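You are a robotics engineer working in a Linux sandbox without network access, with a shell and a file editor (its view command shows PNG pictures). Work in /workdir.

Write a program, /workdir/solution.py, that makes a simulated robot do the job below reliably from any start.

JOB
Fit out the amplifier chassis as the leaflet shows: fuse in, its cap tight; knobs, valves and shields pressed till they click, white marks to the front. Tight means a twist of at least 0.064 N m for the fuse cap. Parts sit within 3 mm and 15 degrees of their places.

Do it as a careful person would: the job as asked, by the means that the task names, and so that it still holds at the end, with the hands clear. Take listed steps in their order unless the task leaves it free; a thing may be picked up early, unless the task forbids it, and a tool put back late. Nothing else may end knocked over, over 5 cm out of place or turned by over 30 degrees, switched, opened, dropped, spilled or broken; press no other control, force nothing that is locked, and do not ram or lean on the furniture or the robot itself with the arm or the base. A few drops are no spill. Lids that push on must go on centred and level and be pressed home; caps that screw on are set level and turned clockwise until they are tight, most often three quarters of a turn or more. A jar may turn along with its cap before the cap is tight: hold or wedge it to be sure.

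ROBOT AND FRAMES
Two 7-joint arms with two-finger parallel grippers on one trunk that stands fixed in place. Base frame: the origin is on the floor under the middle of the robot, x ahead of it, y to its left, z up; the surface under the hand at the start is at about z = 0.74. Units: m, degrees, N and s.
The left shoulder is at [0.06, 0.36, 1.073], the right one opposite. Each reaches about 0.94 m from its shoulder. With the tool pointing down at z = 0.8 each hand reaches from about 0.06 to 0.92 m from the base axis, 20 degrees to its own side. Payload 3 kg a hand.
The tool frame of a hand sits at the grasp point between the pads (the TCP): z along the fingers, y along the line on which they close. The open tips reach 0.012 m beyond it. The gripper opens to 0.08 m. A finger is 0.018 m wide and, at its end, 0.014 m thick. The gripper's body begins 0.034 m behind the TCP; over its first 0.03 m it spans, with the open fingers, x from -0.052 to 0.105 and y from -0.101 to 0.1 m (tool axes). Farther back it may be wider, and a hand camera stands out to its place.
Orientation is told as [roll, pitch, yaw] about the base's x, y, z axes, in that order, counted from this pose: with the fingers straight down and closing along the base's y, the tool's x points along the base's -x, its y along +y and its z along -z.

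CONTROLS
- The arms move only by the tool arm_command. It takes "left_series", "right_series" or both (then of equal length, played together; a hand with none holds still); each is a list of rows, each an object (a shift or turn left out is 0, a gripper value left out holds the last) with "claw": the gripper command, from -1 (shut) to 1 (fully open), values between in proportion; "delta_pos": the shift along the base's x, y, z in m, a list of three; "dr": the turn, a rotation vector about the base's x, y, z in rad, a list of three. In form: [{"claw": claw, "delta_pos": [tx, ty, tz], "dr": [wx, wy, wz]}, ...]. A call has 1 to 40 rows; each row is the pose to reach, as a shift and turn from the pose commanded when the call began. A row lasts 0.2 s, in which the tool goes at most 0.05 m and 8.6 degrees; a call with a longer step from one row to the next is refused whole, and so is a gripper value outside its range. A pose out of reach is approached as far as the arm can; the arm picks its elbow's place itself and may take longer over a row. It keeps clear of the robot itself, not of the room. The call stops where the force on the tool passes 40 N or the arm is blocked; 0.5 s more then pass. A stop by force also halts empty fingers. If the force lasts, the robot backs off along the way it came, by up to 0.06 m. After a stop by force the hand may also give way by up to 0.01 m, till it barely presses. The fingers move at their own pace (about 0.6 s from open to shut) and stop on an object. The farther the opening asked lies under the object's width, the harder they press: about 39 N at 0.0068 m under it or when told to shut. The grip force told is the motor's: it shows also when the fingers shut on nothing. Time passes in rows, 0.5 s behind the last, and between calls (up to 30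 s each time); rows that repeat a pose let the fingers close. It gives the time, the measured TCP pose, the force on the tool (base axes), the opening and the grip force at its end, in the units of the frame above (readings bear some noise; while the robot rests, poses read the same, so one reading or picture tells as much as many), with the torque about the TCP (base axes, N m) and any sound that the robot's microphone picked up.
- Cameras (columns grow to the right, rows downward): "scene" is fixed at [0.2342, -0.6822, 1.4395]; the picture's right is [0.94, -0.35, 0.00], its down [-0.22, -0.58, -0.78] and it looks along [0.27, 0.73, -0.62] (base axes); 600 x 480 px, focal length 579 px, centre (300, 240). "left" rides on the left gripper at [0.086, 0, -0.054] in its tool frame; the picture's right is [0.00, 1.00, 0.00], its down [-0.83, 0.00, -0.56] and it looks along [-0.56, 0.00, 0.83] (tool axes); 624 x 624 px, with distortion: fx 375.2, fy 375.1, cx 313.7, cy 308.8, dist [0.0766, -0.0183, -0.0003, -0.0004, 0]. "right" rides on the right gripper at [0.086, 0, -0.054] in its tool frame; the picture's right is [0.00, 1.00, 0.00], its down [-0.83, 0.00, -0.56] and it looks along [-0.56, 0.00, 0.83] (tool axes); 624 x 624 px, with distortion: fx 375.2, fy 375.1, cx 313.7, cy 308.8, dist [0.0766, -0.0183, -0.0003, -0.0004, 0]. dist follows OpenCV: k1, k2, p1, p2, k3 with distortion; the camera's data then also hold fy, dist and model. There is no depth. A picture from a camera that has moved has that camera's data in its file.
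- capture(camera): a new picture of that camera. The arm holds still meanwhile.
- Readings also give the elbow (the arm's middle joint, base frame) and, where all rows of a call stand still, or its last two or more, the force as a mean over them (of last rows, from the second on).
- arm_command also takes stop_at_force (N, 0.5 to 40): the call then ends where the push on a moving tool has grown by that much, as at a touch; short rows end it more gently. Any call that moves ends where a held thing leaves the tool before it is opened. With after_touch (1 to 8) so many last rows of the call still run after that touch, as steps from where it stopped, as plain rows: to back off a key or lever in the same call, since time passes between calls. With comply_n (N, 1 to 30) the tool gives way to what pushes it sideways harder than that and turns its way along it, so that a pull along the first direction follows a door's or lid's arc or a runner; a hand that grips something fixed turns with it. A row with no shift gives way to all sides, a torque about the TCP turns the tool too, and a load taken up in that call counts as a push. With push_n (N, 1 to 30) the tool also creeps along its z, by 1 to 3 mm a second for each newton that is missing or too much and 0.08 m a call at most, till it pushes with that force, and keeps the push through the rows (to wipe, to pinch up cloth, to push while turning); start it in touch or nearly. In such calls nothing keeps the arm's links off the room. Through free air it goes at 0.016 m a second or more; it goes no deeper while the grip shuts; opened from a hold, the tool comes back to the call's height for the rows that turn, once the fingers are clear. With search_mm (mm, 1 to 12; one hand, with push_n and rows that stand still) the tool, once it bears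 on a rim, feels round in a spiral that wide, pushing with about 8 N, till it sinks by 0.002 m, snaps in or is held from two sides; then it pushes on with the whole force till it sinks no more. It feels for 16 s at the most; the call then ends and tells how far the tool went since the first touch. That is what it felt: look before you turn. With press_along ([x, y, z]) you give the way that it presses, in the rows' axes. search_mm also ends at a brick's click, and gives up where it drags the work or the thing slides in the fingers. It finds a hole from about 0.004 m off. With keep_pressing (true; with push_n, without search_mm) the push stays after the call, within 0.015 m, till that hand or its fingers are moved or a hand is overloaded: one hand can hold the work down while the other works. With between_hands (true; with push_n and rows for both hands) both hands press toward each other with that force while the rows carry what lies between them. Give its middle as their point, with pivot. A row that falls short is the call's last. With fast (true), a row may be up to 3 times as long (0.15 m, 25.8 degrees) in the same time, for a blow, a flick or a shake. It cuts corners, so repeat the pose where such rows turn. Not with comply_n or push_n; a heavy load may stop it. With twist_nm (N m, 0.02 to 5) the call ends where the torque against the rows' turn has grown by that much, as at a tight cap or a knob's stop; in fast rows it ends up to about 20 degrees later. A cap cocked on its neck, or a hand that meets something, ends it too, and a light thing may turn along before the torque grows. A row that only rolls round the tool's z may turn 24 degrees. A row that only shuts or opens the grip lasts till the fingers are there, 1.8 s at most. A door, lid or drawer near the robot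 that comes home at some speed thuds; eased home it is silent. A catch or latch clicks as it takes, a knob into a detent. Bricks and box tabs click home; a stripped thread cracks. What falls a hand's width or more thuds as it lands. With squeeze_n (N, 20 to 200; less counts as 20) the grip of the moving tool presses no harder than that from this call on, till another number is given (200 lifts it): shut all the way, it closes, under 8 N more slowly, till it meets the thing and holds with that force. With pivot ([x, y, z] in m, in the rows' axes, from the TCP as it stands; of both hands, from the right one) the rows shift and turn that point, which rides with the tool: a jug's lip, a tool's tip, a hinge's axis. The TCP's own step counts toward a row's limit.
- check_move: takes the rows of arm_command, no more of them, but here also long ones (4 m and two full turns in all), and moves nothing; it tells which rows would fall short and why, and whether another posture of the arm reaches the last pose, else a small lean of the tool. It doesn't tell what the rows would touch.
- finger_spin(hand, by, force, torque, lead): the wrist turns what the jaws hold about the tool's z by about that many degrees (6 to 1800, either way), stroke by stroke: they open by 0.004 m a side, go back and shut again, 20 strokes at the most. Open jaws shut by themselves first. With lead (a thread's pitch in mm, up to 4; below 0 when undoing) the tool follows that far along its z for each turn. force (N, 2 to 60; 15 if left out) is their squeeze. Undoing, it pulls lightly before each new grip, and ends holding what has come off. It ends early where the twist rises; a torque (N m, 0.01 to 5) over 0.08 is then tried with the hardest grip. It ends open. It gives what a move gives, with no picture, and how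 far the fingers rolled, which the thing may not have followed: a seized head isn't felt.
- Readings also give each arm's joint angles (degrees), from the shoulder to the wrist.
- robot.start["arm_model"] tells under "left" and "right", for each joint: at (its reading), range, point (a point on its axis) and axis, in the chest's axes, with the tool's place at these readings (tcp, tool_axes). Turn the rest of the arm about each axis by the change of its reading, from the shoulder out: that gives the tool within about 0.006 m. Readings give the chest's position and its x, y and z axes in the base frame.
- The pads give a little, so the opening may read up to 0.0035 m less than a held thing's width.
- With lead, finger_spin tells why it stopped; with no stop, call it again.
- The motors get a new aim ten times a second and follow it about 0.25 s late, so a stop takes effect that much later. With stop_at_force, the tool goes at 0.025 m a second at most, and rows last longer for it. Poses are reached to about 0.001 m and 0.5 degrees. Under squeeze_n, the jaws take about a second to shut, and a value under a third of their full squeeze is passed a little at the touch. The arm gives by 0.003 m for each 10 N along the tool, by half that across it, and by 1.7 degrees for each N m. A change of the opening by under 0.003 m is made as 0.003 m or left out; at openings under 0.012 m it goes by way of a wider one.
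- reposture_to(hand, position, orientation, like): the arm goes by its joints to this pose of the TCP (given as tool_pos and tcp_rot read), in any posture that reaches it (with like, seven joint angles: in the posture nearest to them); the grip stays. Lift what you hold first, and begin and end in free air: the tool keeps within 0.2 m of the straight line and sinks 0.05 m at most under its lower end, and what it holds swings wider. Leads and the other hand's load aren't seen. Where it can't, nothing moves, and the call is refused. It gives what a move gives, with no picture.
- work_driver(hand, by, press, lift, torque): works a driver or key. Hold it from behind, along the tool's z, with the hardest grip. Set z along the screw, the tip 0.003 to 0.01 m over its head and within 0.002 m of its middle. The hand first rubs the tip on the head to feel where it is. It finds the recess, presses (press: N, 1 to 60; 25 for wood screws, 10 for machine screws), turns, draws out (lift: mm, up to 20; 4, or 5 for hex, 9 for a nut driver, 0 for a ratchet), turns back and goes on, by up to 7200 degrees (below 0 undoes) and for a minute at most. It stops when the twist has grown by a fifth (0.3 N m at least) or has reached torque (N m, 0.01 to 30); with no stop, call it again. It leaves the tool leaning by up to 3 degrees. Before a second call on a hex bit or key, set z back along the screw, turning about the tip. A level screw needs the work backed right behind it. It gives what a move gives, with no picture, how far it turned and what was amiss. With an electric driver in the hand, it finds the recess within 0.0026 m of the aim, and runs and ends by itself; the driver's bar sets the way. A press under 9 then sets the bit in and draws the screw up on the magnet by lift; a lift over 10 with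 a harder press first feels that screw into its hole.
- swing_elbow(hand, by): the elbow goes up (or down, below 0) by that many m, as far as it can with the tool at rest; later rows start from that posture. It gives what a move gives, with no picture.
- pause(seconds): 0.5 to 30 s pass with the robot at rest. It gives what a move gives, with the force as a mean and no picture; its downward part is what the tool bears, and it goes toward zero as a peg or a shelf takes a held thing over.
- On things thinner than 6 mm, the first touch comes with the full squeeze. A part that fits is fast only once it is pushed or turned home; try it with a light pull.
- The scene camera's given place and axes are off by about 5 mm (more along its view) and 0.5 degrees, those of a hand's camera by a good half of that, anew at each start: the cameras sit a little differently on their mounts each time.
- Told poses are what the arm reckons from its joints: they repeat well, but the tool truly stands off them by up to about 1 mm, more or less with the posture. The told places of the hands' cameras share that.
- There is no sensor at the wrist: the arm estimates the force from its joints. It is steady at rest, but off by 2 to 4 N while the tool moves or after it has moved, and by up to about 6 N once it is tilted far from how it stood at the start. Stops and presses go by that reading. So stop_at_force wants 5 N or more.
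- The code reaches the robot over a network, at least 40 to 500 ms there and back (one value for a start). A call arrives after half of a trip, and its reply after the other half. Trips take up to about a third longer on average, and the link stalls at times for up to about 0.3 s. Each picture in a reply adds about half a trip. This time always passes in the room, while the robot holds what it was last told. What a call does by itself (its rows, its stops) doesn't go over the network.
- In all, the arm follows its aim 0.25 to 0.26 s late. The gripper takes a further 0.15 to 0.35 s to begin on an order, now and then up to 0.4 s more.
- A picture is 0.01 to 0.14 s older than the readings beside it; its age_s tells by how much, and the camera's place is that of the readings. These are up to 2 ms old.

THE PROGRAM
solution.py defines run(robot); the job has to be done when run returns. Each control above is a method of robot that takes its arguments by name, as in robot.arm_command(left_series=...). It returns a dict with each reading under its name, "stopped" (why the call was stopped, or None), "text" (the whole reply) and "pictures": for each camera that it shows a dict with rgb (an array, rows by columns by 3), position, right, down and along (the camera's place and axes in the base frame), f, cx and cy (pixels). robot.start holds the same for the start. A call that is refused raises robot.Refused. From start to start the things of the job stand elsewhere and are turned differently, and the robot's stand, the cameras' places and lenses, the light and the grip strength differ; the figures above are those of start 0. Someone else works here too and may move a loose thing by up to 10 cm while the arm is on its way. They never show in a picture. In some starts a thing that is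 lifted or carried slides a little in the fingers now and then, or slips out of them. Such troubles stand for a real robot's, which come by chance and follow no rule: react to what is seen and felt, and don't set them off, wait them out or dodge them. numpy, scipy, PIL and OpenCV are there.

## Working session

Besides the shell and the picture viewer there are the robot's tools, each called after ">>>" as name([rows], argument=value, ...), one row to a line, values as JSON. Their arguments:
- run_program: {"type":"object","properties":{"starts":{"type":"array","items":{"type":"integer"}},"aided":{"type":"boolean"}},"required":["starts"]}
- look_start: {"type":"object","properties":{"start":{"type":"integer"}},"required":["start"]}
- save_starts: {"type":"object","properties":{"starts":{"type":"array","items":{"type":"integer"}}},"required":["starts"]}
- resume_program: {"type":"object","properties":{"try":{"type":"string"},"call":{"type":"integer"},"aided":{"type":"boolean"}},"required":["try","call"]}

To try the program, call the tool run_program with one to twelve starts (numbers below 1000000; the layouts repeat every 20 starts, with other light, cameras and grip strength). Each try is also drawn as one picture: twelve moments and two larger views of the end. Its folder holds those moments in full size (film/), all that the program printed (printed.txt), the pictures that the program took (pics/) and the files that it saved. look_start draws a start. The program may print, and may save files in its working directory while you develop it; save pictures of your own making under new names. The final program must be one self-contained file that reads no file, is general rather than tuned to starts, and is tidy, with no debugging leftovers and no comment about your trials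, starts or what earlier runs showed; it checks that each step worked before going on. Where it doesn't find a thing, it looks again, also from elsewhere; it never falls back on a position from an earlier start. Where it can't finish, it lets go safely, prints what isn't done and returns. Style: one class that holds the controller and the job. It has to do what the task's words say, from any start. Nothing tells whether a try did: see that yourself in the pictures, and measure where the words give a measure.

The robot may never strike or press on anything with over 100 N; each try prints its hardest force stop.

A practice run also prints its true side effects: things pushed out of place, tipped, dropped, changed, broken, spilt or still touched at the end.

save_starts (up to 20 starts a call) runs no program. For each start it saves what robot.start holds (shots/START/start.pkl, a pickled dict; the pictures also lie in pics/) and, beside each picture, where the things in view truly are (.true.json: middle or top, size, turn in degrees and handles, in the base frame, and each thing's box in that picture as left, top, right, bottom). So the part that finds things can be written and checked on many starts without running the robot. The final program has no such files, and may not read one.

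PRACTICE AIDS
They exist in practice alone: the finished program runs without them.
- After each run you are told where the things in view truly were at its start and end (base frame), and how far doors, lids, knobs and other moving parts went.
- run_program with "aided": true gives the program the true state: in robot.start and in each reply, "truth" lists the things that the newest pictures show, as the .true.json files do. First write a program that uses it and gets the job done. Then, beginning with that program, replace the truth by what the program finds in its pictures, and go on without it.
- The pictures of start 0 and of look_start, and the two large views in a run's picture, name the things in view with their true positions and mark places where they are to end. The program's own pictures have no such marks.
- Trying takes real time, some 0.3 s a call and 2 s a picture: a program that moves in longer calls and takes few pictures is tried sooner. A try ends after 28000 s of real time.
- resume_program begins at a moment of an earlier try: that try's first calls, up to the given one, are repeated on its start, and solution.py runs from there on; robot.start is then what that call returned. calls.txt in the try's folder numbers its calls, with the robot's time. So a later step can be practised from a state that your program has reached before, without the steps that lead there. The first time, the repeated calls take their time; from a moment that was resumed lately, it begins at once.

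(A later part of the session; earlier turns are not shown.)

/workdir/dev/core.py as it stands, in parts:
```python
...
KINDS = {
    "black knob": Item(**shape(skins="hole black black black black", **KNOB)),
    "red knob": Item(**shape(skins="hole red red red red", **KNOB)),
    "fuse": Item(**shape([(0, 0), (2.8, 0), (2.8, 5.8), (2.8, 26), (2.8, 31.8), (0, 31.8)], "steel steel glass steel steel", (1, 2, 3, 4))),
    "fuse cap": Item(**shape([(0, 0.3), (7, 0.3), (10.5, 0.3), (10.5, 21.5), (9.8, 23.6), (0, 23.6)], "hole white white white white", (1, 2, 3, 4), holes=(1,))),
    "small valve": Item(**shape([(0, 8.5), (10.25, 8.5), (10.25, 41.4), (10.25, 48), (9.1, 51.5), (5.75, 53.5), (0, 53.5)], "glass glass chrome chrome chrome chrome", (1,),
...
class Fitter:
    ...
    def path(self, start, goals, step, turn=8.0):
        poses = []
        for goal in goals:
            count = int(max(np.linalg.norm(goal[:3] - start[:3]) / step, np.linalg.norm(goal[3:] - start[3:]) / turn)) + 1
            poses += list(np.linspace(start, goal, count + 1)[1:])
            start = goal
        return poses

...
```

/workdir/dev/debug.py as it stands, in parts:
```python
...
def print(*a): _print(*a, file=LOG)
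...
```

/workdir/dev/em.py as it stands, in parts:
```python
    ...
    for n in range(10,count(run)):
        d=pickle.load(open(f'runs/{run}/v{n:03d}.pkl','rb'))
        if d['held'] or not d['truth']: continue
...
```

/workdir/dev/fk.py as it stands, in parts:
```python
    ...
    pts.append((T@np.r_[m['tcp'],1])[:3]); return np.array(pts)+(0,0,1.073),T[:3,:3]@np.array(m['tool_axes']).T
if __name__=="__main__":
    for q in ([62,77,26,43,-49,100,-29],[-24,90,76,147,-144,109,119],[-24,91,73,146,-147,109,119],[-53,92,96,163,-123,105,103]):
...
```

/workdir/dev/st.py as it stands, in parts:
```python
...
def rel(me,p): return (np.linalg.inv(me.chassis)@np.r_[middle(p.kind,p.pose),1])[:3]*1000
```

```bash
cd /workdir && sed -n 1,300p dev/see.py
```

```text
from itertools import combinations
from types import SimpleNamespace as Item

import cv2
import numpy as np
from scipy.optimize import least_squares
from scipy.signal import argrelmin
from scipy.spatial.transform import Rotation

COARSE, FINE = (3, 3, 2, 2, 1.3, 1.3), (2, 1.3, 1.3, 1.3, 0.8, 0.8, 0.8, 0.8)
SURE, LIKELY = 0.55, 0.2  # qualities of a part's fit to the pictures
UP = np.array([0.0, 0.0, 1.0])
TABLE, BOARD, RACK, PLATE = 0.740, 0.749, 0.763, 0.801
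MOUNT = np.array([[0, -0.8258, -0.5640, 0.0863], [1, 0, 0, 0], [0, -0.5640, 0.8258, -0.0545], [0, 0, 0, 1]])
SHAFTS = [(-0.055, y) for y in (0.11, 0.055, 0.0, -0.055)]
SMALL_SOCKETS = [(-0.006, y) for y in (0.0, 0.055, 0.11)]
LARGE_SOCKETS = [(0.048, y) for y in (-0.052, 0.058, 0.003)]
HOLDER = (-0.006, -0.075)
TICKS = np.array([(x - gap, y, 0.8017) for row, gap in ((SHAFTS, 0.0165), (SMALL_SOCKETS, 0.0172), (LARGE_SOCKETS, 0.02305)) for x, y in row])


def upright(place, yaw=0.0):
    pose = np.eye(4)
    pose[:3, :3], pose[:3, 3] = Rotation.from_euler("z", yaw, degrees=True).as_matrix(), place
    return pose


def heading(direction):
    return np.degrees(np.arctan2(direction[..., 1], direction[..., 0]))


def carry(pose, points):
    return np.asarray(points) @ np.swapaxes(pose[..., :3, :3], -1, -2) + pose[..., None, :3, 3]


def grid(*spans):
    return np.stack(np.meshgrid(*spans, indexing="ij"), -1)


def lathe(outline, count=16):
    return np.array([(r * np.cos(a), r * np.sin(a), h) for r, h in outline for a in np.arange(count) * 2 * np.pi / count])


def block(*spans):
    return grid(*spans).reshape(-1, 3)


def post(place, radius, top):
    return lathe([(radius, PLATE), (radius, top)]) + (*place, 0)


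FITTINGS = ([block((0.02, 0.076), (-0.155, -0.085), (PLATE, 0.863)), block((0.026, 0.072), (0.096, 0.153), (PLATE, 0.851)),
             post(HOLDER, 0.008, 0.821), post((-0.034, -0.128), 0.006, 0.811)] + [post(p, 0.004, 0.817) for p in SHAFTS] + [post(p, 0.0075, 0.804) for p in SHAFTS]
            + [post(p, 0.0125, 0.810) for p in SMALL_SOCKETS] + [post(p, 0.018, 0.814) for p in LARGE_SOCKETS])
PRINT = [block((x - 0.003, x + 0.003), span, [PLATE]) for x, span in ((-0.0665, (-0.152, -0.112)), (-0.055, (-0.097, -0.068)), (-0.055, (-0.042, -0.014)),
                                                                  (-0.055, (0.02, 0.04)), (-0.055, (0.075, 0.095)), (-0.008, (-0.123, -0.088)))]
PRINT += [block((0.125, 0.3), (y, y + 0.1), (TABLE, 0.85)) for y in np.arange(-4, 4) / 10]  # the leaflet
CASE = block((-0.08, 0.08), (-0.16, 0.16), (BOARD, PLATE))
BENCH = [block((-0.23, 0.5), (-0.8, 0.8), (0.7, TABLE)), block((-0.185, 0.105), (-0.35, 0.35), (TABLE, BOARD)),
         block((-0.15, 0.04), (-0.246, -0.21), (BOARD, 0.762)), block((-0.15, 0.01), (0.212, 0.238), (BOARD, 0.759)),
         block((-0.14, -0.11), (-0.32, -0.29), (BOARD, 0.765))]
WORKPLACE = ((-0.23, 0.125), (-0.48, 0.48))
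RACKS = {"rectifier": ((-0.15, 0.04), (-0.238, -0.218)), "power valve": ((-0.15, 0.04), (-0.238, -0.218)),
         "small valve": ((-0.15, 0.01), (0.215, 0.235)), "fuse": ((-0.135, -0.115), (-0.315, -0.295))}


def shape(outline, skins, rims, marks=(), holes=(), discs=()):
    """Probes on a turned part, from its outline (radius, height in mm; from the foot to the top)."""
    nodes = np.array(outline, float) / 1000
    runs = np.diff(nodes, axis=0)
    sizes = np.linalg.norm(runs, axis=1)
    normals = runs[:, ::-1] * (1, -1) / sizes[:, None]
    radius, length = nodes.max(0)
    step = np.sqrt(radius * length) / 8
    sides, rings, paint, faces = [], [], [], []
    for k, (run, size, normal, skin) in enumerate(zip(runs, sizes, normals, skins.split())):
        n = int(size / step + 1)
        if normal[0] > 0.2:
            sides += [(*(nodes[k] + run * (i + 0.5) / n), *normal, side, size / n) for i in range(n) for side in (-1, 1)]
        if k:
            n = max(int(2 * np.pi * nodes[k, 0] / step), 12)
            rings += [(*nodes[k], *normals[k - 1], *normal, 2 * np.pi * (i + 0.5) / n, 2 * np.pi * nodes[k, 0] / n, k in rims, k in holes) for i in range(n)]
        n = int(size / step / 2 + 1)
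        for r, h in nodes[k] + run * (np.arange(n)[:, None] + 0.5) / n:
            m = max(int(np.pi * r / step), 6)
            faces += [(r, h, *normal, a, 2 * np.pi * r / m * size / n, list(SKINS).index(skin))
                      for a in 2 * np.pi * ((np.arange(m) + 0.5) / m - 0.5) if abs(a) < 1.57 or abs(normal[1]) > 0.1]
    for r, h in np.array(discs, float).reshape(-1, 2) / 1000:
        rings += [(r, h, 1, 0, 1, 0, a, r * 0.3, 1, 0) for a in np.arange(-1.35, 1.4, 0.3)]
    for width, line in marks:
        line, half = np.array(line, float) / 1000, width / 2000
        for k, (a, b) in enumerate(zip(line, line[1:])):
            size = np.linalg.norm(b - a)
            n, (dr, dh) = int(size / step * 1.5 + 1), (b - a) / size
            paint += [(r, side * half, h, side * dr, 0, side * dh, dh, 0, -dr, size / n)
                      for r, h in a + (b - a) * (np.arange(n)[:, None] + 0.5) / n for side in (-1, 1)]
            paint += [(r, 0, h, 0, side, 0, dh, 0, -dr, 2 * half) for (r, h), side, end in ((a, 1, k == 0), (b, -1, k == len(line) - 2)) if end]
    return dict(radius=radius, length=length, step=step, hull=lathe([(radius, h) for h in np.linspace(0, length, 5)]), marked=bool(marks),
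                sides=np.array(sides).T, rings=np.array(rings, float).T, faces=np.array(faces).T, paint=np.array(paint).reshape(-1, 10))


# Ranges of warmth and of lightness, both counted from the board's, and how much a match tells.
SKINS = {"black": (-0.7, -0.15, -9, 0.2, 1), "red": (0.42, 9, -9, 9, 1), "white": (-0.7, -0.17, 0, 9, 1), "steel": (-0.7, -0.15, -0.6, 9, 1),
         "chrome": (-0.75, -0.15, -9, 9, 1), "glass": (-0.8, -0.08, -9, 9, 0.7), "hole": (-9, 9, -9, -0.7, 1)}
KNOB = dict(outline=[(0, 0), (3.2, 0), (10.8, 0), (10.8, 13.5), (9.1, 17), (0, 17)], rims=(1, 2, 3, 4), holes=(1,),
            marks=[(2.25, [(9.9, 17.3), (0.15, 17.3)]), (2.35, [(11, 0.35), (11, 14.3)])])
KINDS = {
    "black knob": Item(**shape(skins="hole black black black black", **KNOB)),
    "red knob": Item(**shape(skins="hole red red red red", **KNOB)),
    "fuse": Item(**shape([(0, 0), (2.8, 0), (2.8, 5.8), (2.8, 26), (2.8, 31.8), (0, 31.8)], "steel steel glass steel steel", (1, 2, 3, 4))),
    "fuse cap": Item(**shape([(0, 0.3), (7, 0.3), (10.5, 0.3), (10.5, 21.5), (9.8, 23.6), (0, 23.6)], "hole white white white white", (1, 2, 3, 4), holes=(1,))),
    "small valve": Item(**shape([(0, 8.5), (10.25, 8.5), (10.25, 41.4), (10.25, 48), (9.1, 51.5), (5.75, 53.5), (0, 53.5)], "glass glass chrome chrome chrome chrome", (1,),
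                                [(2.4, [(10.6, 10.25), (10.6, 47.3), (8.8, 52), (2.85, 54.7)])], discs=[(8.75, 15.65), (8.75, 41.4)])),
    "shield": Item(**shape([(0, 0), (12.6, 0), (13.45, 0), (13.45, 58), (12, 61), (5.9, 61), (0, 61)], "hole steel glass steel steel hole", (1, 2, 4, 5), holes=(1, 5))),
    "rectifier": Item(**shape([(0, 10.3), (15.3, 10.3), (15.5, 33), (13.3, 34.5), (13.3, 73.7), (10.95, 80), (5.85, 82.4), (0, 83)], "red red red glass chrome chrome chrome", (1, 2),
                              [(2.4, [(13.4, 36.65), (13.4, 74.7), (11.4, 80.5), (3.9, 83.45)]), (3.4, [(16.1, 11.5), (16.1, 29.2)])], discs=[(11.55, 42.1), (11.55, 69.45)])),
    "power valve": Item(**shape([(0, 10), (15.3, 10), (15.5, 32.75), (14.9, 34.25), (14.9, 89.35), (12.4, 95.35), (7.2, 98.3), (0, 99)], "black black black glass chrome chrome chrome", (1, 2),
                                [(2.4, [(15.1, 34.85), (15.1, 88.9), (12.7, 95.5), (4.1, 99.3)]), (3.4, [(16.1, 10.65), (16.1, 26.25)])], discs=[(12, 43.2), (12, 81.25)])),
}


# How each part is handled: the grip's height above its foot and the opening read there, the foot's height in a rack,
# on meeting its seat, when it is let go and at home, and its places in the leaflet's order.
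for name, grip, width, racked, rim, release, home, places in (
        ("black knob", 0.017, 0.0211, None, 0.815, 0.805, 0.804, SHAFTS[:3]),
        ("red knob", 0.017, 0.0211, None, 0.815, 0.805, 0.804, SHAFTS[3:]),
        ("fuse", 0.031, 0.005, 0.749, 0.821, 0.805, 0.801, [HOLDER]),
        ("fuse cap", 0.021, 0.020, None, 0.821, 0.816, 0.813, [HOLDER]),
        ("small valve", 0.045, 0.0201, 0.752, 0.810, 0.804, 0.803, SMALL_SOCKETS),
        ("shield", 0.054, 0.0286, None, 0.810, 0.802, 0.801, SMALL_SOCKETS),
        ("rectifier", 0.071, 0.0258, 0.7505, 0.814, 0.804, 0.803, LARGE_SOCKETS[:1]),
        ("power valve", 0.087, 0.0289, 0.7505, 0.814, 0.804, 0.803, LARGE_SOCKETS[1:])):
    vars(KINDS[name]).update(grip=grip, width=width, racked=racked, rim=rim, release=release, home=home, places=places)


def make_view(picture, opening):
    left, _, right = np.linalg.svd(np.array([picture["right"], picture["down"], picture["along"]], float).T)
    told = upright(picture["position"])
    told[:3, :3] = left @ right
    view = Item(rgb=picture["rgb"].astype(np.float32), told=told, pose=told, tool=told @ np.linalg.inv(MOUNT), blurred={},
                focal=np.array([picture["f"], picture.get("fy", picture["f"])]), centre=np.array([picture["cx"], picture["cy"]]),
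                dist=np.array(picture.get("dist", np.zeros(5)), float), opening=opening)
    return mounted(view, np.zeros(6))


def mounted(view, lens):
    shift = upright(lens[:3])
    shift[:3, :3] = Rotation.from_rotvec(lens[3:]).as_matrix()
    view.pose = view.told @ shift
    view.eye = view.pose[:3, 3]
    return view


def project(view, points):
    local = (points - view.eye) @ view.pose[:3, :3]
    depth = np.maximum(local[..., 2], 1e-3)
    x, y = local[..., 0] / depth, local[..., 1] / depth
    r2 = np.minimum(x * x + y * y, 2.0)
    k1, k2, p1, p2, k3 = view.dist
    gain = 1 + r2 * (k1 + r2 * (k2 + r2 * k3)) + 2 * (p1 * y + p2 * x)
    return np.stack([x * gain + p2 * r2, y * gain + p1 * r2], -1) * view.focal + view.centre


def sample(image, pixels):
    count = pixels.size // 2
    rows = np.zeros((count // 256 + 1, 256, 2), np.float32)
    rows.reshape(-1, 2)[:count] = pixels.reshape(-1, 2)
    return cv2.remap(image, rows, None, cv2.INTER_LINEAR).reshape(-1, *image.shape[2:])[:count].reshape(pixels.shape[:-1] + image.shape[2:])


def uncovered(view, solids, margin=7):
    mask = np.ones(view.rgb.shape[:2], np.float32)
    for solid in solids:
        if ((solid - view.eye) @ view.pose[:3, 2]).min() > 0.01:
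            cv2.fillConvexPoly(mask, cv2.convexHull(project(view, solid).round().astype(np.int32)), 0)
    return cv2.GaussianBlur(cv2.erode(mask, np.ones((margin, margin)), borderValue=0), (0, 0), 1)


def mask_fingers(view):
    pad = block((-0.009, 0.009), (0, 0.0145), (-0.005, 0.012))
    link = np.array([(x, y, z) for x in (-0.0105, 0.0105) for y, z in ((0.007, 0), (0.0145, 0), (0.016, -0.022), (0.027, -0.018), (0.016, -0.045), (0.027, -0.045))])
    view.free = uncovered(view, [carry(view.tool, (piece + (0, view.opening / 2, 0)) * (1, side, 1)) for side in (-1, 1) for piece in (pad, link)], 7 if view.opening > 0.01 else 1)
    view.free[-30:] = 0


def classify(view, frame):
    """Tells for each pixel how well it fits each skin; the board and the chassis give the white balance."""
    red, green, blue = cv2.split(np.log(cv2.GaussianBlur(view.rgb, (0, 0), 1.2) + 8))
    red = np.where(red > np.log(252), np.maximum(red, 1.6 * green - 0.6 * blue), red)
    tint = cv2.merge([1.5 * red - green - 0.5 * blue, 0.53 * red - green + 0.47 * blue, green])
    spots = block(np.arange(-0.18, 0.1, 0.005), np.arange(-0.345, 0.345, 0.005), [BOARD])
    plate = (np.abs(spots[:, :2]) < (0.08, 0.16)).all(1)
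    spots[plate, 2] = PLATE
    pixels = project(view, carry(frame, spots))
    found = sample(tint, pixels) - np.outer(plate, (-0.97, -0.19, 0.09))
    usable = (sample(view.free, pixels) > 0.9) & (np.abs(found[:, 0] - 0.54) < 0.2)
    warmth, purple, light = cv2.split(tint - np.float32(np.median(found[usable], 0) if usable.sum() > 30 else (0.54, 0, 4.5)))
    view.skins = [weight * np.clip(np.min([(warmth - a) / 0.06, (b - warmth) / 0.06, (light - c) / 0.25, (d - light) / 0.25, (purple + 0.06) / 0.03], 0), -1, 1)
                  for a, b, c, d, weight in SKINS.values()]


def facing(poses, eye):
    local = np.einsum("ki,kij->kj", eye - poses[:, :3, 3], poses[:, :3, :3])
    return local, np.hypot(local[:, :1], local[:, 1:2]) + 1e-9, np.arctan2(local[:, 1:2], local[:, :1])


def visible(view, points, pixels):
    """How far each point is in view: not masked, not inside the ground and not behind the chassis."""
    sight = view.eye - points
    brink = points + sight * np.clip((PLATE - points[..., 2:]) / np.maximum(sight[..., 2:], 0.001), 0, 1)
    return sample(view.free, pixels) * (points[..., 2] > np.maximum(level(view.ground, points), level(view.ground, brink)) - 0.005)


def face_evidence(view, kind, poses):
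    """How well the part's faces fit the picture's colours at each pose: marks from -1 to 1 and their weights."""
    local, away, bearing = facing(poses, view.eye)
    r, h, nr, nh, angle, area, skin = kind.faces
    seen = np.maximum(nr * (away * np.cos(angle) - r) + nh * (local[:, 2:] - h), 0) / np.hypot(away, local[:, 2:] - h)
    c, s = np.cos(bearing + angle), np.sin(bearing + angle)
    points = carry(poses, np.stack([r * c, r * s, h + 0 * c], -1))
    pixels = project(view, points)
    skyward = np.maximum(nr * (c * poses[:, 2, :1] + s * poses[:, 2, 1:2]) + nh * poses[:, 2, 2:3], 0)
    marks = np.zeros_like(seen)
    for k in np.unique(skin):
        marks[:, skin == k] = sample(view.skins[int(k)], pixels[:, skin == k])
    return marks, area * seen * (0.3 + 0.7 * skyward) / 0.002 * visible(view, points, pixels)


def edge_probes(kind, poses, eye, paint):
    """Points, tangents, lengths and expected contrast of the part's outline, rims and white mark, as seen from the eye."""
    local, away, bearing = facing(poses, eye)
    r, h, nr, nh, side, size = kind.sides
    cosine = (r * nr + (h - local[:, 2:]) * nh) / (away * nr)
    angle = bearing + side * np.arccos(np.clip(cosine, -1, 1))
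    c, s = np.cos(angle), np.sin(angle)
    groups = [(np.stack([r * c, r * s, h + 0 * c], -1), np.stack([-nh * c, -nh * s, nr + 0 * c], -1), size * (np.abs(cosine) < 1), 0 * c)]
    r, h, nr, nh, mr, mh, angle, size, rim, hole = kind.rings
    below, above = [n * (away * np.cos(angle) - r) + m * (local[:, 2:] - h) > 0 for n, m in ((nr, nh), (mr, mh))]
    c, s = np.cos(bearing + angle), np.sin(bearing + angle)
    groups.append((np.stack([r * c, r * s, h + 0 * c], -1), np.stack([-s, c, 0 * c], -1), size * np.where(rim > 0, below | above, below != above), 0 * c - hole * np.sign(nh)))
    if paint and kind.marked:
        sight = local[:, None] - kind.paint[:, :3]
        seen = np.clip(2.5 * (sight * kind.paint[:, 6:9]).sum(-1) / np.linalg.norm(sight, axis=-1) - 0.3, 0, 1)
        groups.append((kind.paint[:, :3] + 0 * sight, kind.paint[:, 3:6] + 0 * sight, 2 * kind.paint[:, 9] * seen, 1 + 0 * seen))
    points, tangents, lengths, signs = (np.concatenate(group, 1) for group in zip(*groups))
    return carry(poses, points), tangents @ poses[:, :3, :3].transpose(0, 2, 1), lengths, signs


def edge_evidence(view, kind, poses, blur, paint=True):
    """How much contrast the picture has across the part's edges at each pose: marks from -0.9 to 2 and their weights."""
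    points, tangents, lengths, signs = edge_probes(kind, poses, view.eye, paint)
    pixels = project(view, points)
    run = project(view, points + tangents * 0.001) - pixels
    scale = np.linalg.norm(run, axis=-1) + 1e-9
    across = run[..., ::-1] * (1, -1) * (1.2 * blur / scale[..., None])
    if blur not in view.blurred:
        view.blurred[blur] = cv2.GaussianBlur(view.rgb, (0, 0), blur)
    step = sample(view.blurred[blur], pixels + across) - sample(view.blurred[blur], pixels - across)
    contrast = np.where(signs != 0, np.maximum(signs * step[..., 1:].mean(-1), 0), np.sqrt((step * step).mean(-1)))
    shortening = scale * ((points - view.eye) @ view.pose[:3, 2]) / view.focal[0] / 0.001
    return np.log1p(np.minimum(contrast, 60) / 3) - 0.9, lengths * np.clip(shortening, 0, 1) * visible(view, points, pixels)


def agreement(views, kind, poses, blur, paint=True, faces=True):
    """The evidence for each pose in mm of edge, and how much of the part was there to be seen."""
    total, seen = np.zeros(len(poses)), np.zeros(len(poses))
    for view in views:
        shown = (np.abs(project(view, middle(kind, poses)) - view.centre) < 380).all(1)
        if shown.any():
            for marks, weights in [edge_evidence(view, kind, poses[shown], blur, paint)] + [face_evidence(view, kind, poses[shown]) for _ in range(faces)]:
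                total[shown] += 1000 * (marks * weights).sum(1)
                seen[shown] += 1000 * weights.sum(1)
    return total, seen


def quality(views, kind, poses, blur=1.3, hidden=0.0, **terms):
    """The mean evidence for each pose; it tends to the value given as hidden where little is to be seen."""
    total, seen = agreement(views, kind, poses, blur, **terms)
    return (total + 10 * hidden) / (seen + 10)


def climb(score, spread, blurs, count=60):
    """Maximises score(offsets, blur) by resampling round the best trials, on ever sharper pictures."""
    random = np.random.default_rng(0)
    best, root = np.zeros(len(spread)), np.diag(spread)
    for blur in blurs:
        noise = random.standard_normal((count // 2, len(best))) @ root
        trials = best + np.vstack([noise, -noise])
        steps = trials[np.argsort(-score(trials, blur))[:count // 6]] - best
        root = np.linalg.cholesky(0.7 * steps.T @ steps / len(steps) + 0.3 * root.T @ root).T
        best = best + steps.mean(0)
    return best


def nudged(pose, offsets, pivot, axes=np.eye(3)):
    """The pose shifted along (mm) and leaned about (degrees) the given axes, then spun about its own; pivot is a height on the part."""
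    offsets = np.atleast_2d(offsets)
    poses = np.tile(pose, (len(offsets), 1, 1))
    lean, spin = Rotation.from_rotvec(offsets[:, 3:6] @ axes.T, degrees=True), Rotation.from_rotvec(offsets[:, 6:] * UP, degrees=True)
    poses[:, :3, :3] = lean.as_matrix() @ pose[:3, :3] @ spin.as_matrix()
```

```bash
cd /workdir && sed -n 300,570p dev/see.py
```

```text
    poses[:, :3, :3] = lean.as_matrix() @ pose[:3, :3] @ spin.as_matrix()
    poses[:, :3, 3] += offsets[:, :3] @ axes.T / 1000 + pivot * (pose[:3, 2] - poses[:, :3, 2])
    return poses


def refine(views, kind, pose, spread, blurs, pivot=None, axes=np.eye(3), stiffness=1.0, **terms):
    pivot = kind.length / 2 if pivot is None else pivot
    spread = np.array(spread, float) + 1e-3

    def score(offsets, blur):
        return agreement(views, kind, nudged(pose, offsets, pivot, axes), blur, **terms)[0] - stiffness * ((offsets / spread) ** 2).sum(1)

    return nudged(pose, climb(score, spread, blurs), pivot, axes)[0]


def find_mark(views, kind, pose, stiffness=0.0):
    spins = np.arange(-180, 180, 3)
    poses = nudged(pose, np.outer(spins, np.eye(7)[6]), 0)
    return poses[(agreement(views, kind, poses, 1.3, faces=False)[0] - stiffness * np.abs(spins)).argmax()]


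def wrap(angle):
    return (angle + 180) % 360 - 180


def relief(solids, margin=0.0):
    """A map of the solids' tops, one cell a millimetre, with the solids grown by the margin."""
    tops = np.zeros((1300, 1800), np.float32)
    for solid in sorted(solids, key=lambda solid: solid[:, 2].max()):
        corners = cv2.convexHull(((solid[:, 1::-1] + (0.9, 0)) * 1000).round().astype(np.int32))
        top = float(solid[:, 2].max() + (margin if np.ptp(solid[:, 0]) < 0.12 else min(margin, 0.002)))
        cv2.fillConvexPoly(tops, corners, top)
        cv2.polylines(tops, [corners], True, top, max(int(2000 * margin), 1))
    return tops


def level(tops, points):
    cells = np.clip(((points[..., :2] + (0, 0.9)) * 1000).round().astype(int), 0, np.array(tops.shape) - 1)
    return tops[cells[..., 0], cells[..., 1]]


def attitude(pose):
    return "standing" if pose[2, 2] > 0.7 else "inverted" if pose[2, 2] < -0.7 else "lying"


def lying(kind, place, yaw, slope=0):
    """The pose of a part that lies with its middle at this place."""
    pose = upright(place)
    pose[:3, :3] = Rotation.from_euler("yz", (90 - slope, yaw), degrees=True).as_matrix()
    return pose @ upright(-kind.length / 2 * UP)


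def perches(kind, ground, spots, yaw):
    """The poses in which the part can rest on its side, level or leaning, with its middle over these spots."""
    slopes, (r, h) = np.arange(-50, 51, 10), kind.sides[:2, ::2] - [[0], [kind.length / 2]]
    c, s = np.cos(np.radians(slopes))[:, None], np.sin(np.radians(slopes))[:, None]
    heights = (level(ground, spots[:, None, None] + (h * c + r * s)[..., None] * upright(UP, yaw)[:3, 0]) - h * s + r * c).max(-1)
    spot, slope = argrelmin(heights, axis=1)
    poses = np.array([lying(kind, np.zeros(3), yaw, angle) for angle in slopes])[slope]
    poses[:, :3, 3] += np.c_[spots[spot, :2], heights[spot, slope]]
    return poses


def spine(kind, pose):
    return carry(pose, np.linspace(0.1, 0.9, 7)[:, None] * kind.length * UP)


def guesses(views, kind, ground, spots, attitudes):
    """For each attitude, the poses in which the part could rest at these spots and which the pictures' colours support."""
    likeness = [np.max([view.skins[int(k)] for k in np.unique(kind.faces[6])], 0) * view.free for view in views]

    def votes(points):
        return sum(sample(image, project(view, points)) for view, image in zip(views, likeness))

    spots = np.c_[spots, level(ground, spots)]
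    spots = spots[(spots[:, 2] > 0) & (spots[:, 2] < PLATE + 0.025)]
    for way in attitudes:
        if way == "lying":
            middles = spots[np.max([votes(spots + (kind.radius + kind.length * k / 10) * UP) for k in range(4)], 0) > 0.2]
            poses = np.concatenate([perches(kind, ground, middles, yaw) for yaw in range(0, 360, 15)])
            poses = poses[poses[:, 2, 3] < PLATE + 0.04]
            yield poses[np.argsort(-votes(spine(kind, poses)).sum(1))[:1200]]
        else:
            feet = spots.copy()
            if kind.racked and way == "standing":
                feet[np.abs(spots[:, 2] - RACK) < 0.006, 2] = kind.racked
            feet = feet[votes(feet + 0.95 * kind.length * UP) > 0.5]
            poses = np.tile(np.diag([1.0, 1, 1, 1] if way == "standing" else [1.0, -1, -1, 1]), (len(feet), 1, 1))
            poses[:, :3, 3] = feet + (way == "inverted") * kind.length * UP
            yield poses


def middle(kind, pose):
    return pose[..., :3, 3] + pose[..., :3, 2] * kind.length / 2


def proposals(views, name, ground, frame, anywhere, count):
    """The best fitting poses of this kind of part: where and how such parts are laid out, or anywhere on the bench and any way up."""
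    kind = KINDS[name]
    spans = WORKPLACE if anywhere else RACKS.get(name, WORKPLACE)
    spots = carry(frame, block(*[np.arange(a, b, max(0.3 * kind.radius, 0.0015)) for a, b in spans], [0]))[:, :2]
    spots = spots if anywhere else spots[level(ground, spots) < PLATE - 0.01]
    attitudes = ("standing", "lying", "inverted")[:(2 if name == "fuse" else 3) if anywhere else 1 if kind.marked or kind.racked else 2]
    for poses in filter(len, guesses(views, kind, ground, spots, attitudes)):
        scores = np.concatenate([agreement(views, kind, poses[k:k + 200], 2, paint=False)[0] for k in range(0, len(poses), 200)])
        for _ in range(count):
            best = poses[scores.argmax()]
            if scores.max() <= 0:
                break
            scores[np.linalg.norm(middle(kind, poses) - middle(kind, best), axis=1) < max(2 * kind.radius, 0.01)] = 0
            spread = (2, 2, 2, 6, 6, 6, 0) if attitude(best) == "lying" else (1.5, 1.5, 0, 0, 0, 0, 0)
            yield Item(name=name, kind=kind, pose=refine(views, kind, best, spread, (2, 2, 2, 1.3, 1.3, 1.3), paint=False, stiffness=3))


def masked(views, solids):
    return [Item(**{**vars(view), "free": view.free * uncovered(view, solids)}) for view in views]


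def solid(part):
    return carry(part.pose, part.kind.hull)


def detect(views, names, ground, frame, anywhere):
    """Picks parts of these names one by one, each time the one that best explains what is left in the pictures."""
    names, found = list(names), []
    pool = [part for name in dict.fromkeys(names) for part in proposals(views, name, ground, frame, anywhere, names.count(name) + 2)]
    while True:
        for part in pool:
            part.score, part.seen = np.ravel(agreement(views, part.kind, part.pose[None], 1.3, paint=False))
        pool = [part for part in pool if part.name in names and part.score > 0.3 * part.seen + 20 + 10 * anywhere]
        if not pool:
            return found + (detect(views, names, ground, frame, anywhere) if found and names else [])
        pool.sort(key=lambda part: part.score ** 2 / part.seen)
        found.append(pool.pop())
        names.remove(found[-1].name)
        views = masked(views, [solid(found[-1])])


def hole_evidence(view, kind, poses):
    marks, weights = edge_evidence(view, kind, poses, 1.3, False)
    return 1000 * (marks * weights * (edge_probes(kind, poses, view.eye, False)[3] != 0)).sum(1)


def propped(kind, pose, ground):
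    return np.ptp(level(ground, spine(kind, pose))) > 0.001


def freedom(views, kind, pose):
    """How far a part that rests like this may shift, lean and spin in a fit; it takes several pictures to tell how a propped one lies."""
    if attitude(pose) != "lying":
        return np.array((1, 1, 0, 0, 0, 0, 0))
    return np.array((2, 2, 2, 5, 5, 5, 0) if len(views) > 2 and propped(kind, pose, views[0].ground) else (1, 1, 0.3, 0.4, 0.4, 2, 0))


def rivals(kind, pose, ground):
    """The poses worth trying for a part seen like this, the likeliest first; a squat part looks much the same standing and lying."""
    spot = np.r_[middle(kind, pose)[:2], level(ground, middle(kind, pose))]
    prone = [lying(kind, spot + kind.radius * UP, heading(pose[:3, 2]) + turn) for turn in range(0, 360, 45)]
    if attitude(pose) == "lying":
        poses = [pose if propped(kind, pose, ground) else prone[0], *prone[1:], upright(spot)]
    else:
        poses = [pose, *prone]
    return poses if kind.length < 3 * kind.radius else poses[:1]


def observe(views, part, spread):
    """Fits a resting part to the pictures, which end is which and white mark included, and tells how well it fits."""
    kind, ground = part.kind, views[0].ground
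    poses = np.array([refine(views, kind, pose, spread * freedom(views, kind, pose), COARSE, paint=False) for pose in rivals(kind, part.pose, ground)])
    pose = poses[(quality(views, kind, poses, paint=False) - 0.05 * (np.arange(len(poses)) > 0)).argmax()]
    ends, prone, play = [pose], attitude(pose) == "lying", freedom(views, kind, pose)
    if not kind.racked or kind.marked and prone and len(views) > 2:
        ends.append(refine(views, kind, pose @ upright(kind.length * UP) * (1, -1, -1, 1), spread * play, COARSE, paint=False))
    ends = np.array([find_mark(views, kind, end) if kind.marked else end for end in ends])
    pose = ends[(quality(views, kind, ends) + 0.01 * sum(hole_evidence(view, kind, ends) for view in views) - 0.05 * np.arange(len(ends))).argmax()]
    if prone:
        pose[2, 3] += max(level(ground, middle(kind, pose)) + kind.radius - middle(kind, pose)[2], 0)
    part.pose = refine(views, kind, pose, 0.8 * play + 3 * np.eye(7)[6], FINE, faces=False)
    return quality(views, kind, part.pose[None], hidden=SURE)[0]


def jaw_axes(view):
    across = view.tool[:3, 1]
    return np.c_[np.cross(across, UP), across, UP]


def track_held(view, kind, pose):
    """Where the part sits in the fingers now: it may have slid down, spun and tipped between the pads."""
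    axes, pivot = jaw_axes(view), (view.tool[:3, 3] - pose[:3, 3]) @ pose[:3, 2]
    pose = refine([view], kind, pose, (0.2, 0.2, 0, 0, 0, 0, 0), FINE[3:], pivot, axes, paint=False, faces=False)
    drops, spin = np.arange(3, min(1000 * (pivot - kind.length) - 10, -5), -0.75), 0
    for leans, paint in (([0], False), (np.arange(-6, 7, 1.5), True)):
        slips = np.zeros((len(drops) * len(leans), 7))
        slips[:, [2, 4, 6]] = block(drops, leans, [spin])
        doubt = (slips != 0) @ (0, 0, 0.05, 0, 0.1, 0, 0) + np.abs(slips) @ (0, 0, 0.002, 0, 0.004, 0, 0)
        slip = slips[(quality([view], kind, nudged(pose, slips, pivot, axes), 1, paint=paint, faces=False) - doubt).argmax()]
        if kind.marked:
            slips = slip * (1, 1, 1, 1, 1, 1, 0) + np.outer(np.arange(-90, 91, 3), np.eye(7)[6])
            slip = slips[(agreement([view], kind, nudged(pose, slips, pivot, axes), 1.3, faces=False)[0] - 0.7 * np.abs(slips[:, 6])).argmax()]
            spin = slip[6]
    spread = (0.2, 0.2, 0, 0, 0, 0, 1) + (slip != 0) * (0, 0, 0.4, 0, 0.7, 0, 1)
    return refine([view], kind, nudged(pose, slip, pivot, axes)[0], spread, FINE[3:], pivot, axes, faces=False)


def find_held(view, kind, pose):
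    """Tracks the held part, and tries every lean for a plain one that isn't found so; glass would seem to fit at any."""
    tracked = track_held(view, kind, pose)
    if kind.marked or quality([view], kind, tracked[None], faces=False)[0] > 0.35:
        return tracked
    axes, pivot = jaw_axes(view), (view.tool[:3, 3] - pose[:3, 3]) @ pose[:3, 2]
    poses = nudged(pose, grid((-3, 0, 3), [0], np.arange(3, -13, -1.5), [0], np.arange(-90, 91, 3), [0], [0]).reshape(-1, 7), pivot, axes)
    tipped = refine([view], kind, poses[quality([view], kind, poses).argmax()], (1.5, 0.2, 1, 0, 2, 0, 0), FINE, pivot, axes, faces=False)
    return tipped if quality([view], kind, tipped[None], faces=False)[0] > SURE else tracked


def find_chassis(views):
    """The chassis' frame to about a centimetre, from the pattern of its teal top, and the score of that match."""
    xs, ys = np.arange(0.15, 1.05, 0.002), np.arange(-0.6, 0.6, 0.002)
    teal, count = 0, 0
    for view in views:
        red, green, blue = cv2.split(np.log(cv2.GaussianBlur(view.rgb, (0, 0), 1) + 10))
        pixels = project(view, grid(xs, ys, [PLATE])[:, :, 0])
        teal = teal + sample(np.clip(4 * (green + blue) - 8 * red - 0.8, -1, 1), pixels)
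        count = count + sample(np.ones_like(red), pixels)
    matches = []
    for turn in range(-30, 31, 3):
        spots = grid(*[np.arange(-100, 101) * 0.002] * 2) @ upright(UP, turn)[:2, :2]
        holes = level(FITTING_TOPS, spots + (0.5, 0)) > 0
        top = (np.abs(spots) < (0.078, 0.155)).all(-1) & ~holes
        match = cv2.filter2D(teal / np.maximum(count, 1), -1, np.float32(top / top.sum() - holes / holes.sum()), borderType=cv2.BORDER_CONSTANT)
        i, j = np.unravel_index(match.argmax(), match.shape)
        matches.append((match[i, j], xs[i], ys[j], turn))
    score, x, y, turn = max(matches)
    return upright((x, y, 0), turn), score


def find_ticks(view, frame, reach):
    """The white ticks in front of the shafts and sockets: rows of place on the chassis and pixel."""
    step, found = 0.00025, []
    template = cv2.GaussianBlur(np.pad(np.ones((25, 11), np.float32), ((6, 6), (9, 9))), (0, 0), 1.6)
    n = int(reach / step)
    for tick in TICKS:
        pixels = project(view, carry(frame, tick + step * grid(np.arange(-18 - n, 19 + n), np.arange(-14 - n, 15 + n), [0])[:, :, 0]))
        match = cv2.matchTemplate(sample(view.rgb, pixels)[..., 0].copy(), template, cv2.TM_CCOEFF_NORMED)
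        i, j = np.unravel_index(match.argmax(), match.shape)
        if match[i, j] > 0.85 and 0 < i < 2 * n and 0 < j < 2 * n and sample(view.free, pixels[i + 18, j + 14]) > 0.9:
            peak = [k - n + (a - c) / (a + c - 2 * b) / 2 for k, (a, b, c) in ((i, match[i - 1:i + 2, j]), (j, match[i, j - 1:j + 2]))]
            found.append((*tick, *project(view, carry(frame, [tick + step * np.r_[peak, 0]]))[0]))
    return np.array(found).reshape(-1, 5)


def calibrate(views, frame, lens, trust, reach):
    """Fits the chassis' frame, and the camera's seat on its mount as far as it isn't trusted yet, to the ticks; tells how many agree."""
    def unpack(x):
        return frame @ upright((*x[:2] / 1000, 0), x[2]), lens + (1 - trust) * x[3:] / 1000

    def errors(x):
        moved, seat = unpack(x)
        misfits = [project(mounted(view, seat), carry(moved, ticks[:, :3])) - ticks[:, 3:] for view, ticks in zip(views, seen)]
        return np.r_[2 * np.concatenate(misfits).ravel(), x / (10, 10, 0.5 if trust else 10, 4, 4, 4, 8, 8, 8)]

    x = np.zeros(9)
    for span in (reach, 0.002):
        seen = [find_ticks(mounted(view, unpack(x)[1]), unpack(x)[0], span) for view in views]
        x = least_squares(errors, x, loss="soft_l1").x
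    return *unpack(x), int((np.abs(errors(x)[:-9]).reshape(-1, 2).max(1) < 4).sum())


FITTING_TOPS = relief([fitting + (0.5, 0, 0) for fitting in FITTINGS + [post(SHAFTS[3], 0.013, PLATE)]])
```

View /tmp/v.png

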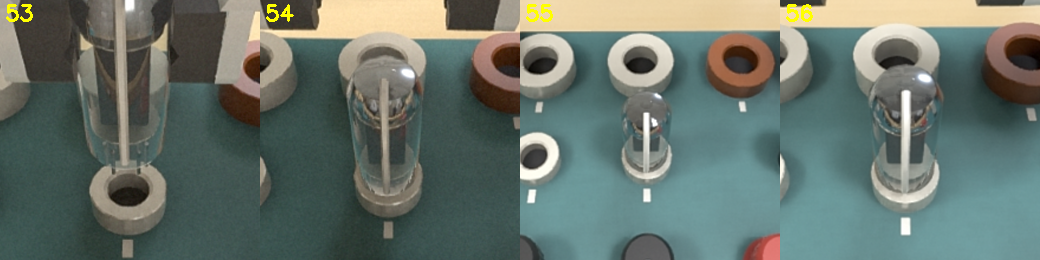

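```bash
cd /workdir && cat dev/st.py dev/rl.py; sed -n 1,141p dev/debug.py | cut -c1-200; ls runs | tail -30 | tr '\n' ' '
```

```text
from rl import *
np.set_printoptions(precision=3,suppress=True,linewidth=170)
class R:
    start={h+k:v for h in SHOULDERS for k,v in (("_tool_pos",PARKED[h][:3]),("_tcp_rot",np.zeros(3)),("_joint angles",np.zeros(7)))}
def state(run,n):
    d=pickle.load(open(glob.glob(f'runs/{run}*/v{n:03d}.pkl')[0],'rb')); me=Fitter(R); me.chassis,me.bench=d['chassis'],d['bench']
    me.loose=[Item(name=a,kind=KINDS[a],pose=b) for a,b in d['loose']]; me.fitted=[Item(name=a,kind=KINDS[a],pose=b) for a,b in d['fitted']]
    me.reachable=lambda *a:True; return me
def rel(me,p): return (np.linalg.inv(me.chassis)@np.r_[middle(p.kind,p.pose),1])[:3]*1000
import sys,glob,pickle; sys.path.insert(0,'dev')
from core import *
from data import draw, sheet, NAMES
def rload(run,n):
    f=glob.glob(f'runs/{run}*/v{n:03d}.pkl')[0]; d=pickle.load(open(f,'rb')); d['pic']['rgb']=cv2.imdecode(d['pic']['rgb'],1)
    v=make_view(d['pic'],d['w']); mask_fingers(mounted(v,d['lens'])); v.meta=d
    v.ground=relief([carry(d['bench'],s) for s in BENCH]+[carry(d['chassis'],s) for s in [CASE]+FITTINGS]); classify(v,d['chassis']); return v
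def count(run): return len(glob.glob(f'runs/{run}*/v[0-9]*.pkl'))


# ---- development add-on
import pickle, time, functools
np.set_printoptions(precision=2, suppress=True, linewidth=170)
LOG = open("log.txt", "w", buffering=1)
SUMMARY = []
_print = print
def print(*a): _print(*a, file=LOG)
NAMES={'black pointer knob':'black knob','red pointer knob':'red knob','long fuse':'fuse','fuse cap':'fuse cap','small valve':'small valve','valve shield':'shield','rectifier valve':'rectifier','power
def pp(pose): return f"[{' '.join(f'{1000*v:.1f}' for v in pose[:3])} | {' '.join(f'{v:.1f}' for v in pose[3:])}]"
def describe(self, part, pose=None):
    pose = part.pose if pose is None else pose
    c = middle(part.kind, pose); rel = (np.linalg.inv(self.chassis) @ np.r_[c, 1])[:3] * 1000
    tilt = np.degrees(np.arccos(np.clip(pose[2, 2], -1, 1)))
    s = f"{part.name} rel {np.round(rel, 1)} tilt {tilt:.1f} mark {heading(pose[:3, 0 if tilt < 45 else 2]):.0f}"
    T = [t for t in getattr(self, "truth", []) if NAMES.get(t["name"]) == part.name]
    if T:
        t = min(T, key=lambda t: np.linalg.norm(c - t["centre"])); s += f" | err {np.round((c - t['centre']) * 1000, 1)} true tilt {t['tilt']} mark {wrap(t['yaw'] - 90):.0f}"
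    return s
def patch(name):
    def deco(f):
        old = getattr(Fitter, name)
        setattr(Fitter, name, lambda self, *a, **k: f(self, functools.partial(old, self), *a, **k))
    return deco
@patch("send")
def _(self, old, hand, poses, opening=None, **o):
    r = old(hand, poses, opening, **o); st = self.state
    extra = [l for l in st["text"].split("\n") if not l.startswith(("left_", "right_", "chest", "time_s", "left joints", "right joints"))]
    print(f"    t={st['time_s']:.1f} {hand[0]} n{len(poses)} {pp(poses[-1])} err {pp(self.measured(hand) - poses[-1])} F {st[hand + '_wrist_force']} Tz {st[hand + '_wrist_torque'][2]} w {st[hand + '_g
    if st.get("truth"): self.truth = st["truth"]
    if "heard" in st["text"] and "snap" not in st["text"]: SUMMARY.append(f"t={st['time_s']:.0f} {[l for l in extra if 'heard' in l]}")
    return r
@patch("picture")
def _(self, old, hand, subject=None):
    cap = self.robot.capture
    class Spy:
        def capture(_, camera):
            r = cap(camera=camera); self.last = r
            if r.get("truth"): self.truth = r["truth"]
            return r
    robot, self.robot = self.robot, Spy()
    try: view = old(hand, subject)
    finally: self.robot = robot
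    self.shots = getattr(self, "shots", -1) + 1; self.view = view
    pic = dict(self.last["pictures"][hand]); pic["rgb"] = cv2.imencode(".png", pic["rgb"])[1] if SAVE else None
    pickle.dump(dict(pic=pic, hand=hand, w=view.opening, lens=self.lens[hand], chassis=self.chassis, bench=self.bench, truth=self.last.get("truth"), grip=self.grip,
                     held=self.held and self.held.name, loose=[(p.name, p.pose) for p in self.loose], fitted=[(p.name, p.pose) for p in self.fitted]), open(f"v{self.shots:03d}.pkl", "wb"))
    print(f"    picture {self.shots} offset {self.offset[:3] * 1000}")
    return view
_observe = observe
def observe(views, part, spread):
    q = _observe(views, part, spread); print(f"   observe x{len(views)} q {q:.2f}", describe(ME, part)); return q
_track = find_held
def find_held(view, kind, pose):
    new = _track(view, kind, pose); q = quality([view], kind, new[None], paint=False, faces=False)[0]
    a, b = gripped(view.tool, pose), gripped(view.tool, new)
    d = (b - a)[:3, 3] * 1000; sp = wrap(mark_yaw(b, np.eye(3)[0]) - mark_yaw(a, np.eye(3)[0])) * kind.marked
    print(f"   track q {q:.2f} foot shift {d} lean {lean(a):.1f}->{lean(b):.1f} spin {sp:.1f}", describe(ME, ME.held, new))
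    if np.abs(d).max() > 1.5 or abs(sp) > 5: SUMMARY.append(f"t={ME.state['time_s']:.0f} slid {ME.held.name} {np.round(d, 1)} lean {lean(b) - lean(a):.0f} spin {sp:.0f}")
    return new
_calibrate = calibrate
def calibrate(views, frame, lens, trust, reach):
    r = _calibrate(views, frame, lens, trust, reach)
    print(f"   ticks {r[2]} shift {(r[0] - frame)[:2, 3] * 1000} yaw {heading(r[0][:3, 0]):.2f}", "" if trust else r[1] * 1000); return r
@patch("plan")
def _(self, old, part, place):
    t0 = time.time(); r = old(part, place)
    print(f"  plan {time.time() - t0:.1f}s", describe(self, part), r and f"{r.hand} cost {r.cost:.1f} {r.way} final {r.final} {pp(r.take)} -> {pp(r.put)}")
    self.tries += 1
    return r
@patch("reachable")
def _(self, old, hand, goals):
    r = old(hand, goals)
    if not r: print("   unreachable", hand, pp(goals[1]), pp(goals[-1])); SEARCHES.append("x")
    return r
@patch("take_stock")
def _(self, old, views):
    t0 = time.time(); old(views); print(f"  stock {time.time() - t0:.0f}s: {len(self.loose)} loose"); SUMMARY.append(f"t={self.state['time_s']:.0f} stock {len(self.loose)}+{len(self.fitted)}")
@patch("fit")
def _(self, old, name, place):
    print("==", name, place); self.tries = 0; r = old(name, place)
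    if not r or self.tries > 1: SUMMARY.append(f"t={self.state['time_s']:.0f} {name} {place} {'ok' if r else 'FAILED'} after {self.tries} plans")
    return r
@patch("seated")
def _(self, old, hand, part, place, height, *a):
    r = old(hand, part, place, height, *a)
    print(f"   seated {r} q {quality([self.view], part.kind, part.pose[None])[0]:.2f} dz {1000 * (part.pose[2, 3] - height):.1f}", describe(self, part))
    if not r: SUMMARY.append(f"t={self.state['time_s']:.0f} not seated {part.name}")
    return r
@patch("take")
def _(self, old, part, transfer):
    l0 = self.lens[transfer.hand][0]; r = old(part, transfer)
    if r: print(f"   took lens {1000 * (self.lens[transfer.hand][0] - l0):.2f} lean {lean(self.grip):.1f}", describe(self, part, self.view.tool @ self.grip))
    else: SUMMARY.append(f"t={self.state['time_s']:.0f} take failed {part.name}")
    return r
@patch("enter")
def _(self, old, hand, place, yaw):
    r = old(hand, place, yaw); t = self.state["text"]
    print(f"   entered {r} foot {1000 * self.foot_height(hand):.1f}")
    SEARCHES.append(self.held.name[:2] + ("s" if "first touch" in t else "") + ("" if r else "!"))
    return r
@patch("press")
def _(self, old, hand, part, place):
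    r = old(hand, part, place)
    if not r: SUMMARY.append(f"t={self.state['time_s']:.0f} no click {part.name}")
    return r
@patch("twist")
def _(self, old, hand, start, turn, opening):
    r = old(hand, start, turn, opening); print(f"   twist {turn}: {r:.2f}")
    TW.append(r)
    if len(TW) > 12: SEARCHES.append(f"{r:.2f}"[1:])
    return r
@patch("park")
def _(self, old, hand):
    j = self.state[hand + "_joint angles"]; rp = self.robot.reposture_to; robot = self.robot
    class Spy:
        Refused = robot.Refused
        def __getattr__(_, n): return getattr(robot, n)
        def reposture_to(_, **k):
            print("   unwound", hand, j, self.state[hand + "_joint angles"], pp(self.measured(hand))); SEARCHES.append("U?"); r = rp(**k); SEARCHES[-1] = "U"; return r
    self.robot = Spy()
    try: return old(hand)
    finally: self.robot = robot
@patch("inspect")
def _(self, old):
    r = old(); views = [self.view]; qs = []
    for part in {place: part for (_, place), part in zip(STEPS, self.fitted)}.values():
        qs.append(quality(views, part.kind, part.pose[None], hidden=SURE)[0]); views = masked(views, [solid(part)])
    print("   inspect", np.array(qs), r); SUMMARY.append(f"inspect min {min(qs, default=0):.2f} {r or ''}")
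    return r
for _name in ("relocate", "lay_aside"):
    patch(_name)(lambda self, old, hand, n=_name: SUMMARY.append(f"t={self.state['time_s']:.0f} {n}") or old(hand))
SEARCHES = []; TW = []; QUIET = ['stock']
SAVE = True
def run(robot):
    global ME
    ME = Fitter(robot); t0 = time.time()
    try: ME.run()
    finally:
        _print("; ".join(s for s in SUMMARY if not any(w in s for w in QUIET))[:900]); _print(" ".join(SEARCHES)[:120] * (len(QUIET) < 2), f"| fitted {len(ME.fitted)} sim {ME.state['time_s']:.0f}s rea
038_start266 038_start267 038_start268 038_start269 039_start264 039_start267 039_start270 039_start271 039_start272 039_start273 040_start274 040_start275 040_start276 040_start277 041_start276 042_start276 043_start277 044_start256 044_start276 044_start277 044_start278 044_start279 044_start280 045_start256 046_start281 046_start282 046_start283 046_start284 046_start296 046_start297 
```

```bash
cd /workdir && cat > dev/se.py <<'E'
from st import *
import re, os
# all "seated" pictures of small valves: score against height, without / with the mark
def cases(kinds):
    for f in sorted(glob.glob('runs/0[34]*/log.txt')):
        run=f.split('/')[1]; n=None; place=None
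        for l in open(f):
            if l.startswith('=='): place=eval(l[l.index('('):])
            m=re.match(r'\s+picture (\d+)',l)
            if m: n=int(m[1])
            m=re.match(r'\s+seated (\w+) q (\S+) dz (\S+) (.*?) rel.*err \[(.*?)\]',l)
            if m and m[4] in kinds and os.path.exists(f'runs/{run}/v{n:03d}.pkl'): yield run,n,place,m[4],m[1]=='True',float(m[3]),np.array(m[5].split(),float)
if __name__=='__main__':
    C=list(cases(KINDS)); print(len(C))
    for k in KINDS:
        c=[x for x in C if x[3]==k]
        if c:
            e=np.array([x[6][2] for x in c]); print(k,len(c),'not seated',sum(not x[4] for x in c),'z err sd %.2f max %.1f'%(e.std(),np.abs(e).max()),[(x[0],x[1],x[4],x[5],x[6][2]) for x in c if abs(x[6][2])>1.5 or not x[4]][:8])
E
python dev/se.py | cut -c1-700
```

```text
953
black knob 220 not seated 7 z err sd 3.85 max 55.9 [('032_start230', 15, False, 0.3, np.float64(-0.2)), ('033_start230', 13, False, -0.6, np.float64(55.9)), ('033_start232', 19, False, 5.8, np.float64(6.3)), ('033_start233', 18, False, 6.2, np.float64(6.7)), ('033_start235', 23, False, 0.3, np.float64(-0.2)), ('033_start238', 13, False, -1.1, np.float64(3.4)), ('033_start244', 24, False, 6.1, np.float64(6.6))]
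red knob 73 not seated 1 z err sd 0.25 max 0.7 [('044_start279', 30, False, 0.9, np.float64(0.4))]
fuse 73 not seated 2 z err sd 5.93 max 50.8 [('033_start235', 37, False, -5.1, np.float64(50.8)), ('033_start238', 48, False, -5.0, np.float64(-1.1))]
fuse cap 140 not seated 2 z err sd 5.67 max 66.7 [('033_start244', 50, False, -0.1, np.float64(66.7)), ('038_start267', 43, False, -3.8, np.float64(13.0))]
small valve 219 not seated 8 z err sd 5.71 max 60.9 [('031_start223', 49, False, -0.4, np.float64(-0.7)), ('033_start230', 154, False, 3.7, np.float64(6.4)), ('033_start233', 61, False, 5.1, np.float64(56.9)), ('033_start235', 68, False, 3.0, np.float64(3.8)), ('033_start244', 70, False, 6.2, np.float64(60.9)), ('035_start250', 49, False, -0.9, np.float64(-1.1)), ('036_start262', 57, False, 5.7, np.float64(5.5)), ('046_start281', 54, False, 8.6, np.float64(8.3))]
shield 10 not seated 8 z err sd 13.06 max 46.9 [('033_start230', 169, False, 5.3, np.float64(6.8)), ('033_start232', 95, False, 3.4, np.float64(3.9)), ('033_start235', 87, False, 3.4, np.float64(46.9)), ('033_start244', 100, False, 4.0, np.float64(4.5)), ('039_start267', 71, False, 3.9, np.float64(4.4)), ('040_start275', 67, False, 4.8, np.float64(5.3)), ('040_start276', 83, False, 3.6, np.float64(4.1)), ('040_start277', 64, False, 4.3, np.float64(4.8))]
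rectifier 76 not seated 9 z err sd 9739.37 max 60860.9 [('033_start232', 123, False, -4.0, np.float64(51.5)), ('033_start238', 98, False, 13.1, np.float64(91.6)), ('033_start244', 118, False, -4.9, np.float64(48.6)), ('036_start261', 78, False, 12.6, np.float64(93.1)), ('039_start273', 73, False, 13.4, np.float64(60860.9)), ('040_start274', 87, False, 13.4, np.float64(60836.9)), ('040_start275', 81, False, 11.7, np.float64(15.2)), ('040_start276', 123, False, 12.8, np.float64(16.3))]
power valve 142 not seated 9 z err sd 13.18 max 66.6 [('033_start230', 276, False, 12.6, np.float64(16.1)), ('033_start233', 107, False, 13.1, np.float64(66.6)), ('033_start235', 100, False, -3.6, np.float64(-0.1)), ('033_start238', 126, False, 10.5, np.float64(64.0)), ('038_start264', 80, False, -4.2, np.float64(51.3)), ('040_start274', 105, False, 12.5, np.float64(66.0)), ('040_start275', 96, False, -3.9, np.float64(49.6)), ('040_start276', 138, False, 9.5, np.float64(63.0))]
```

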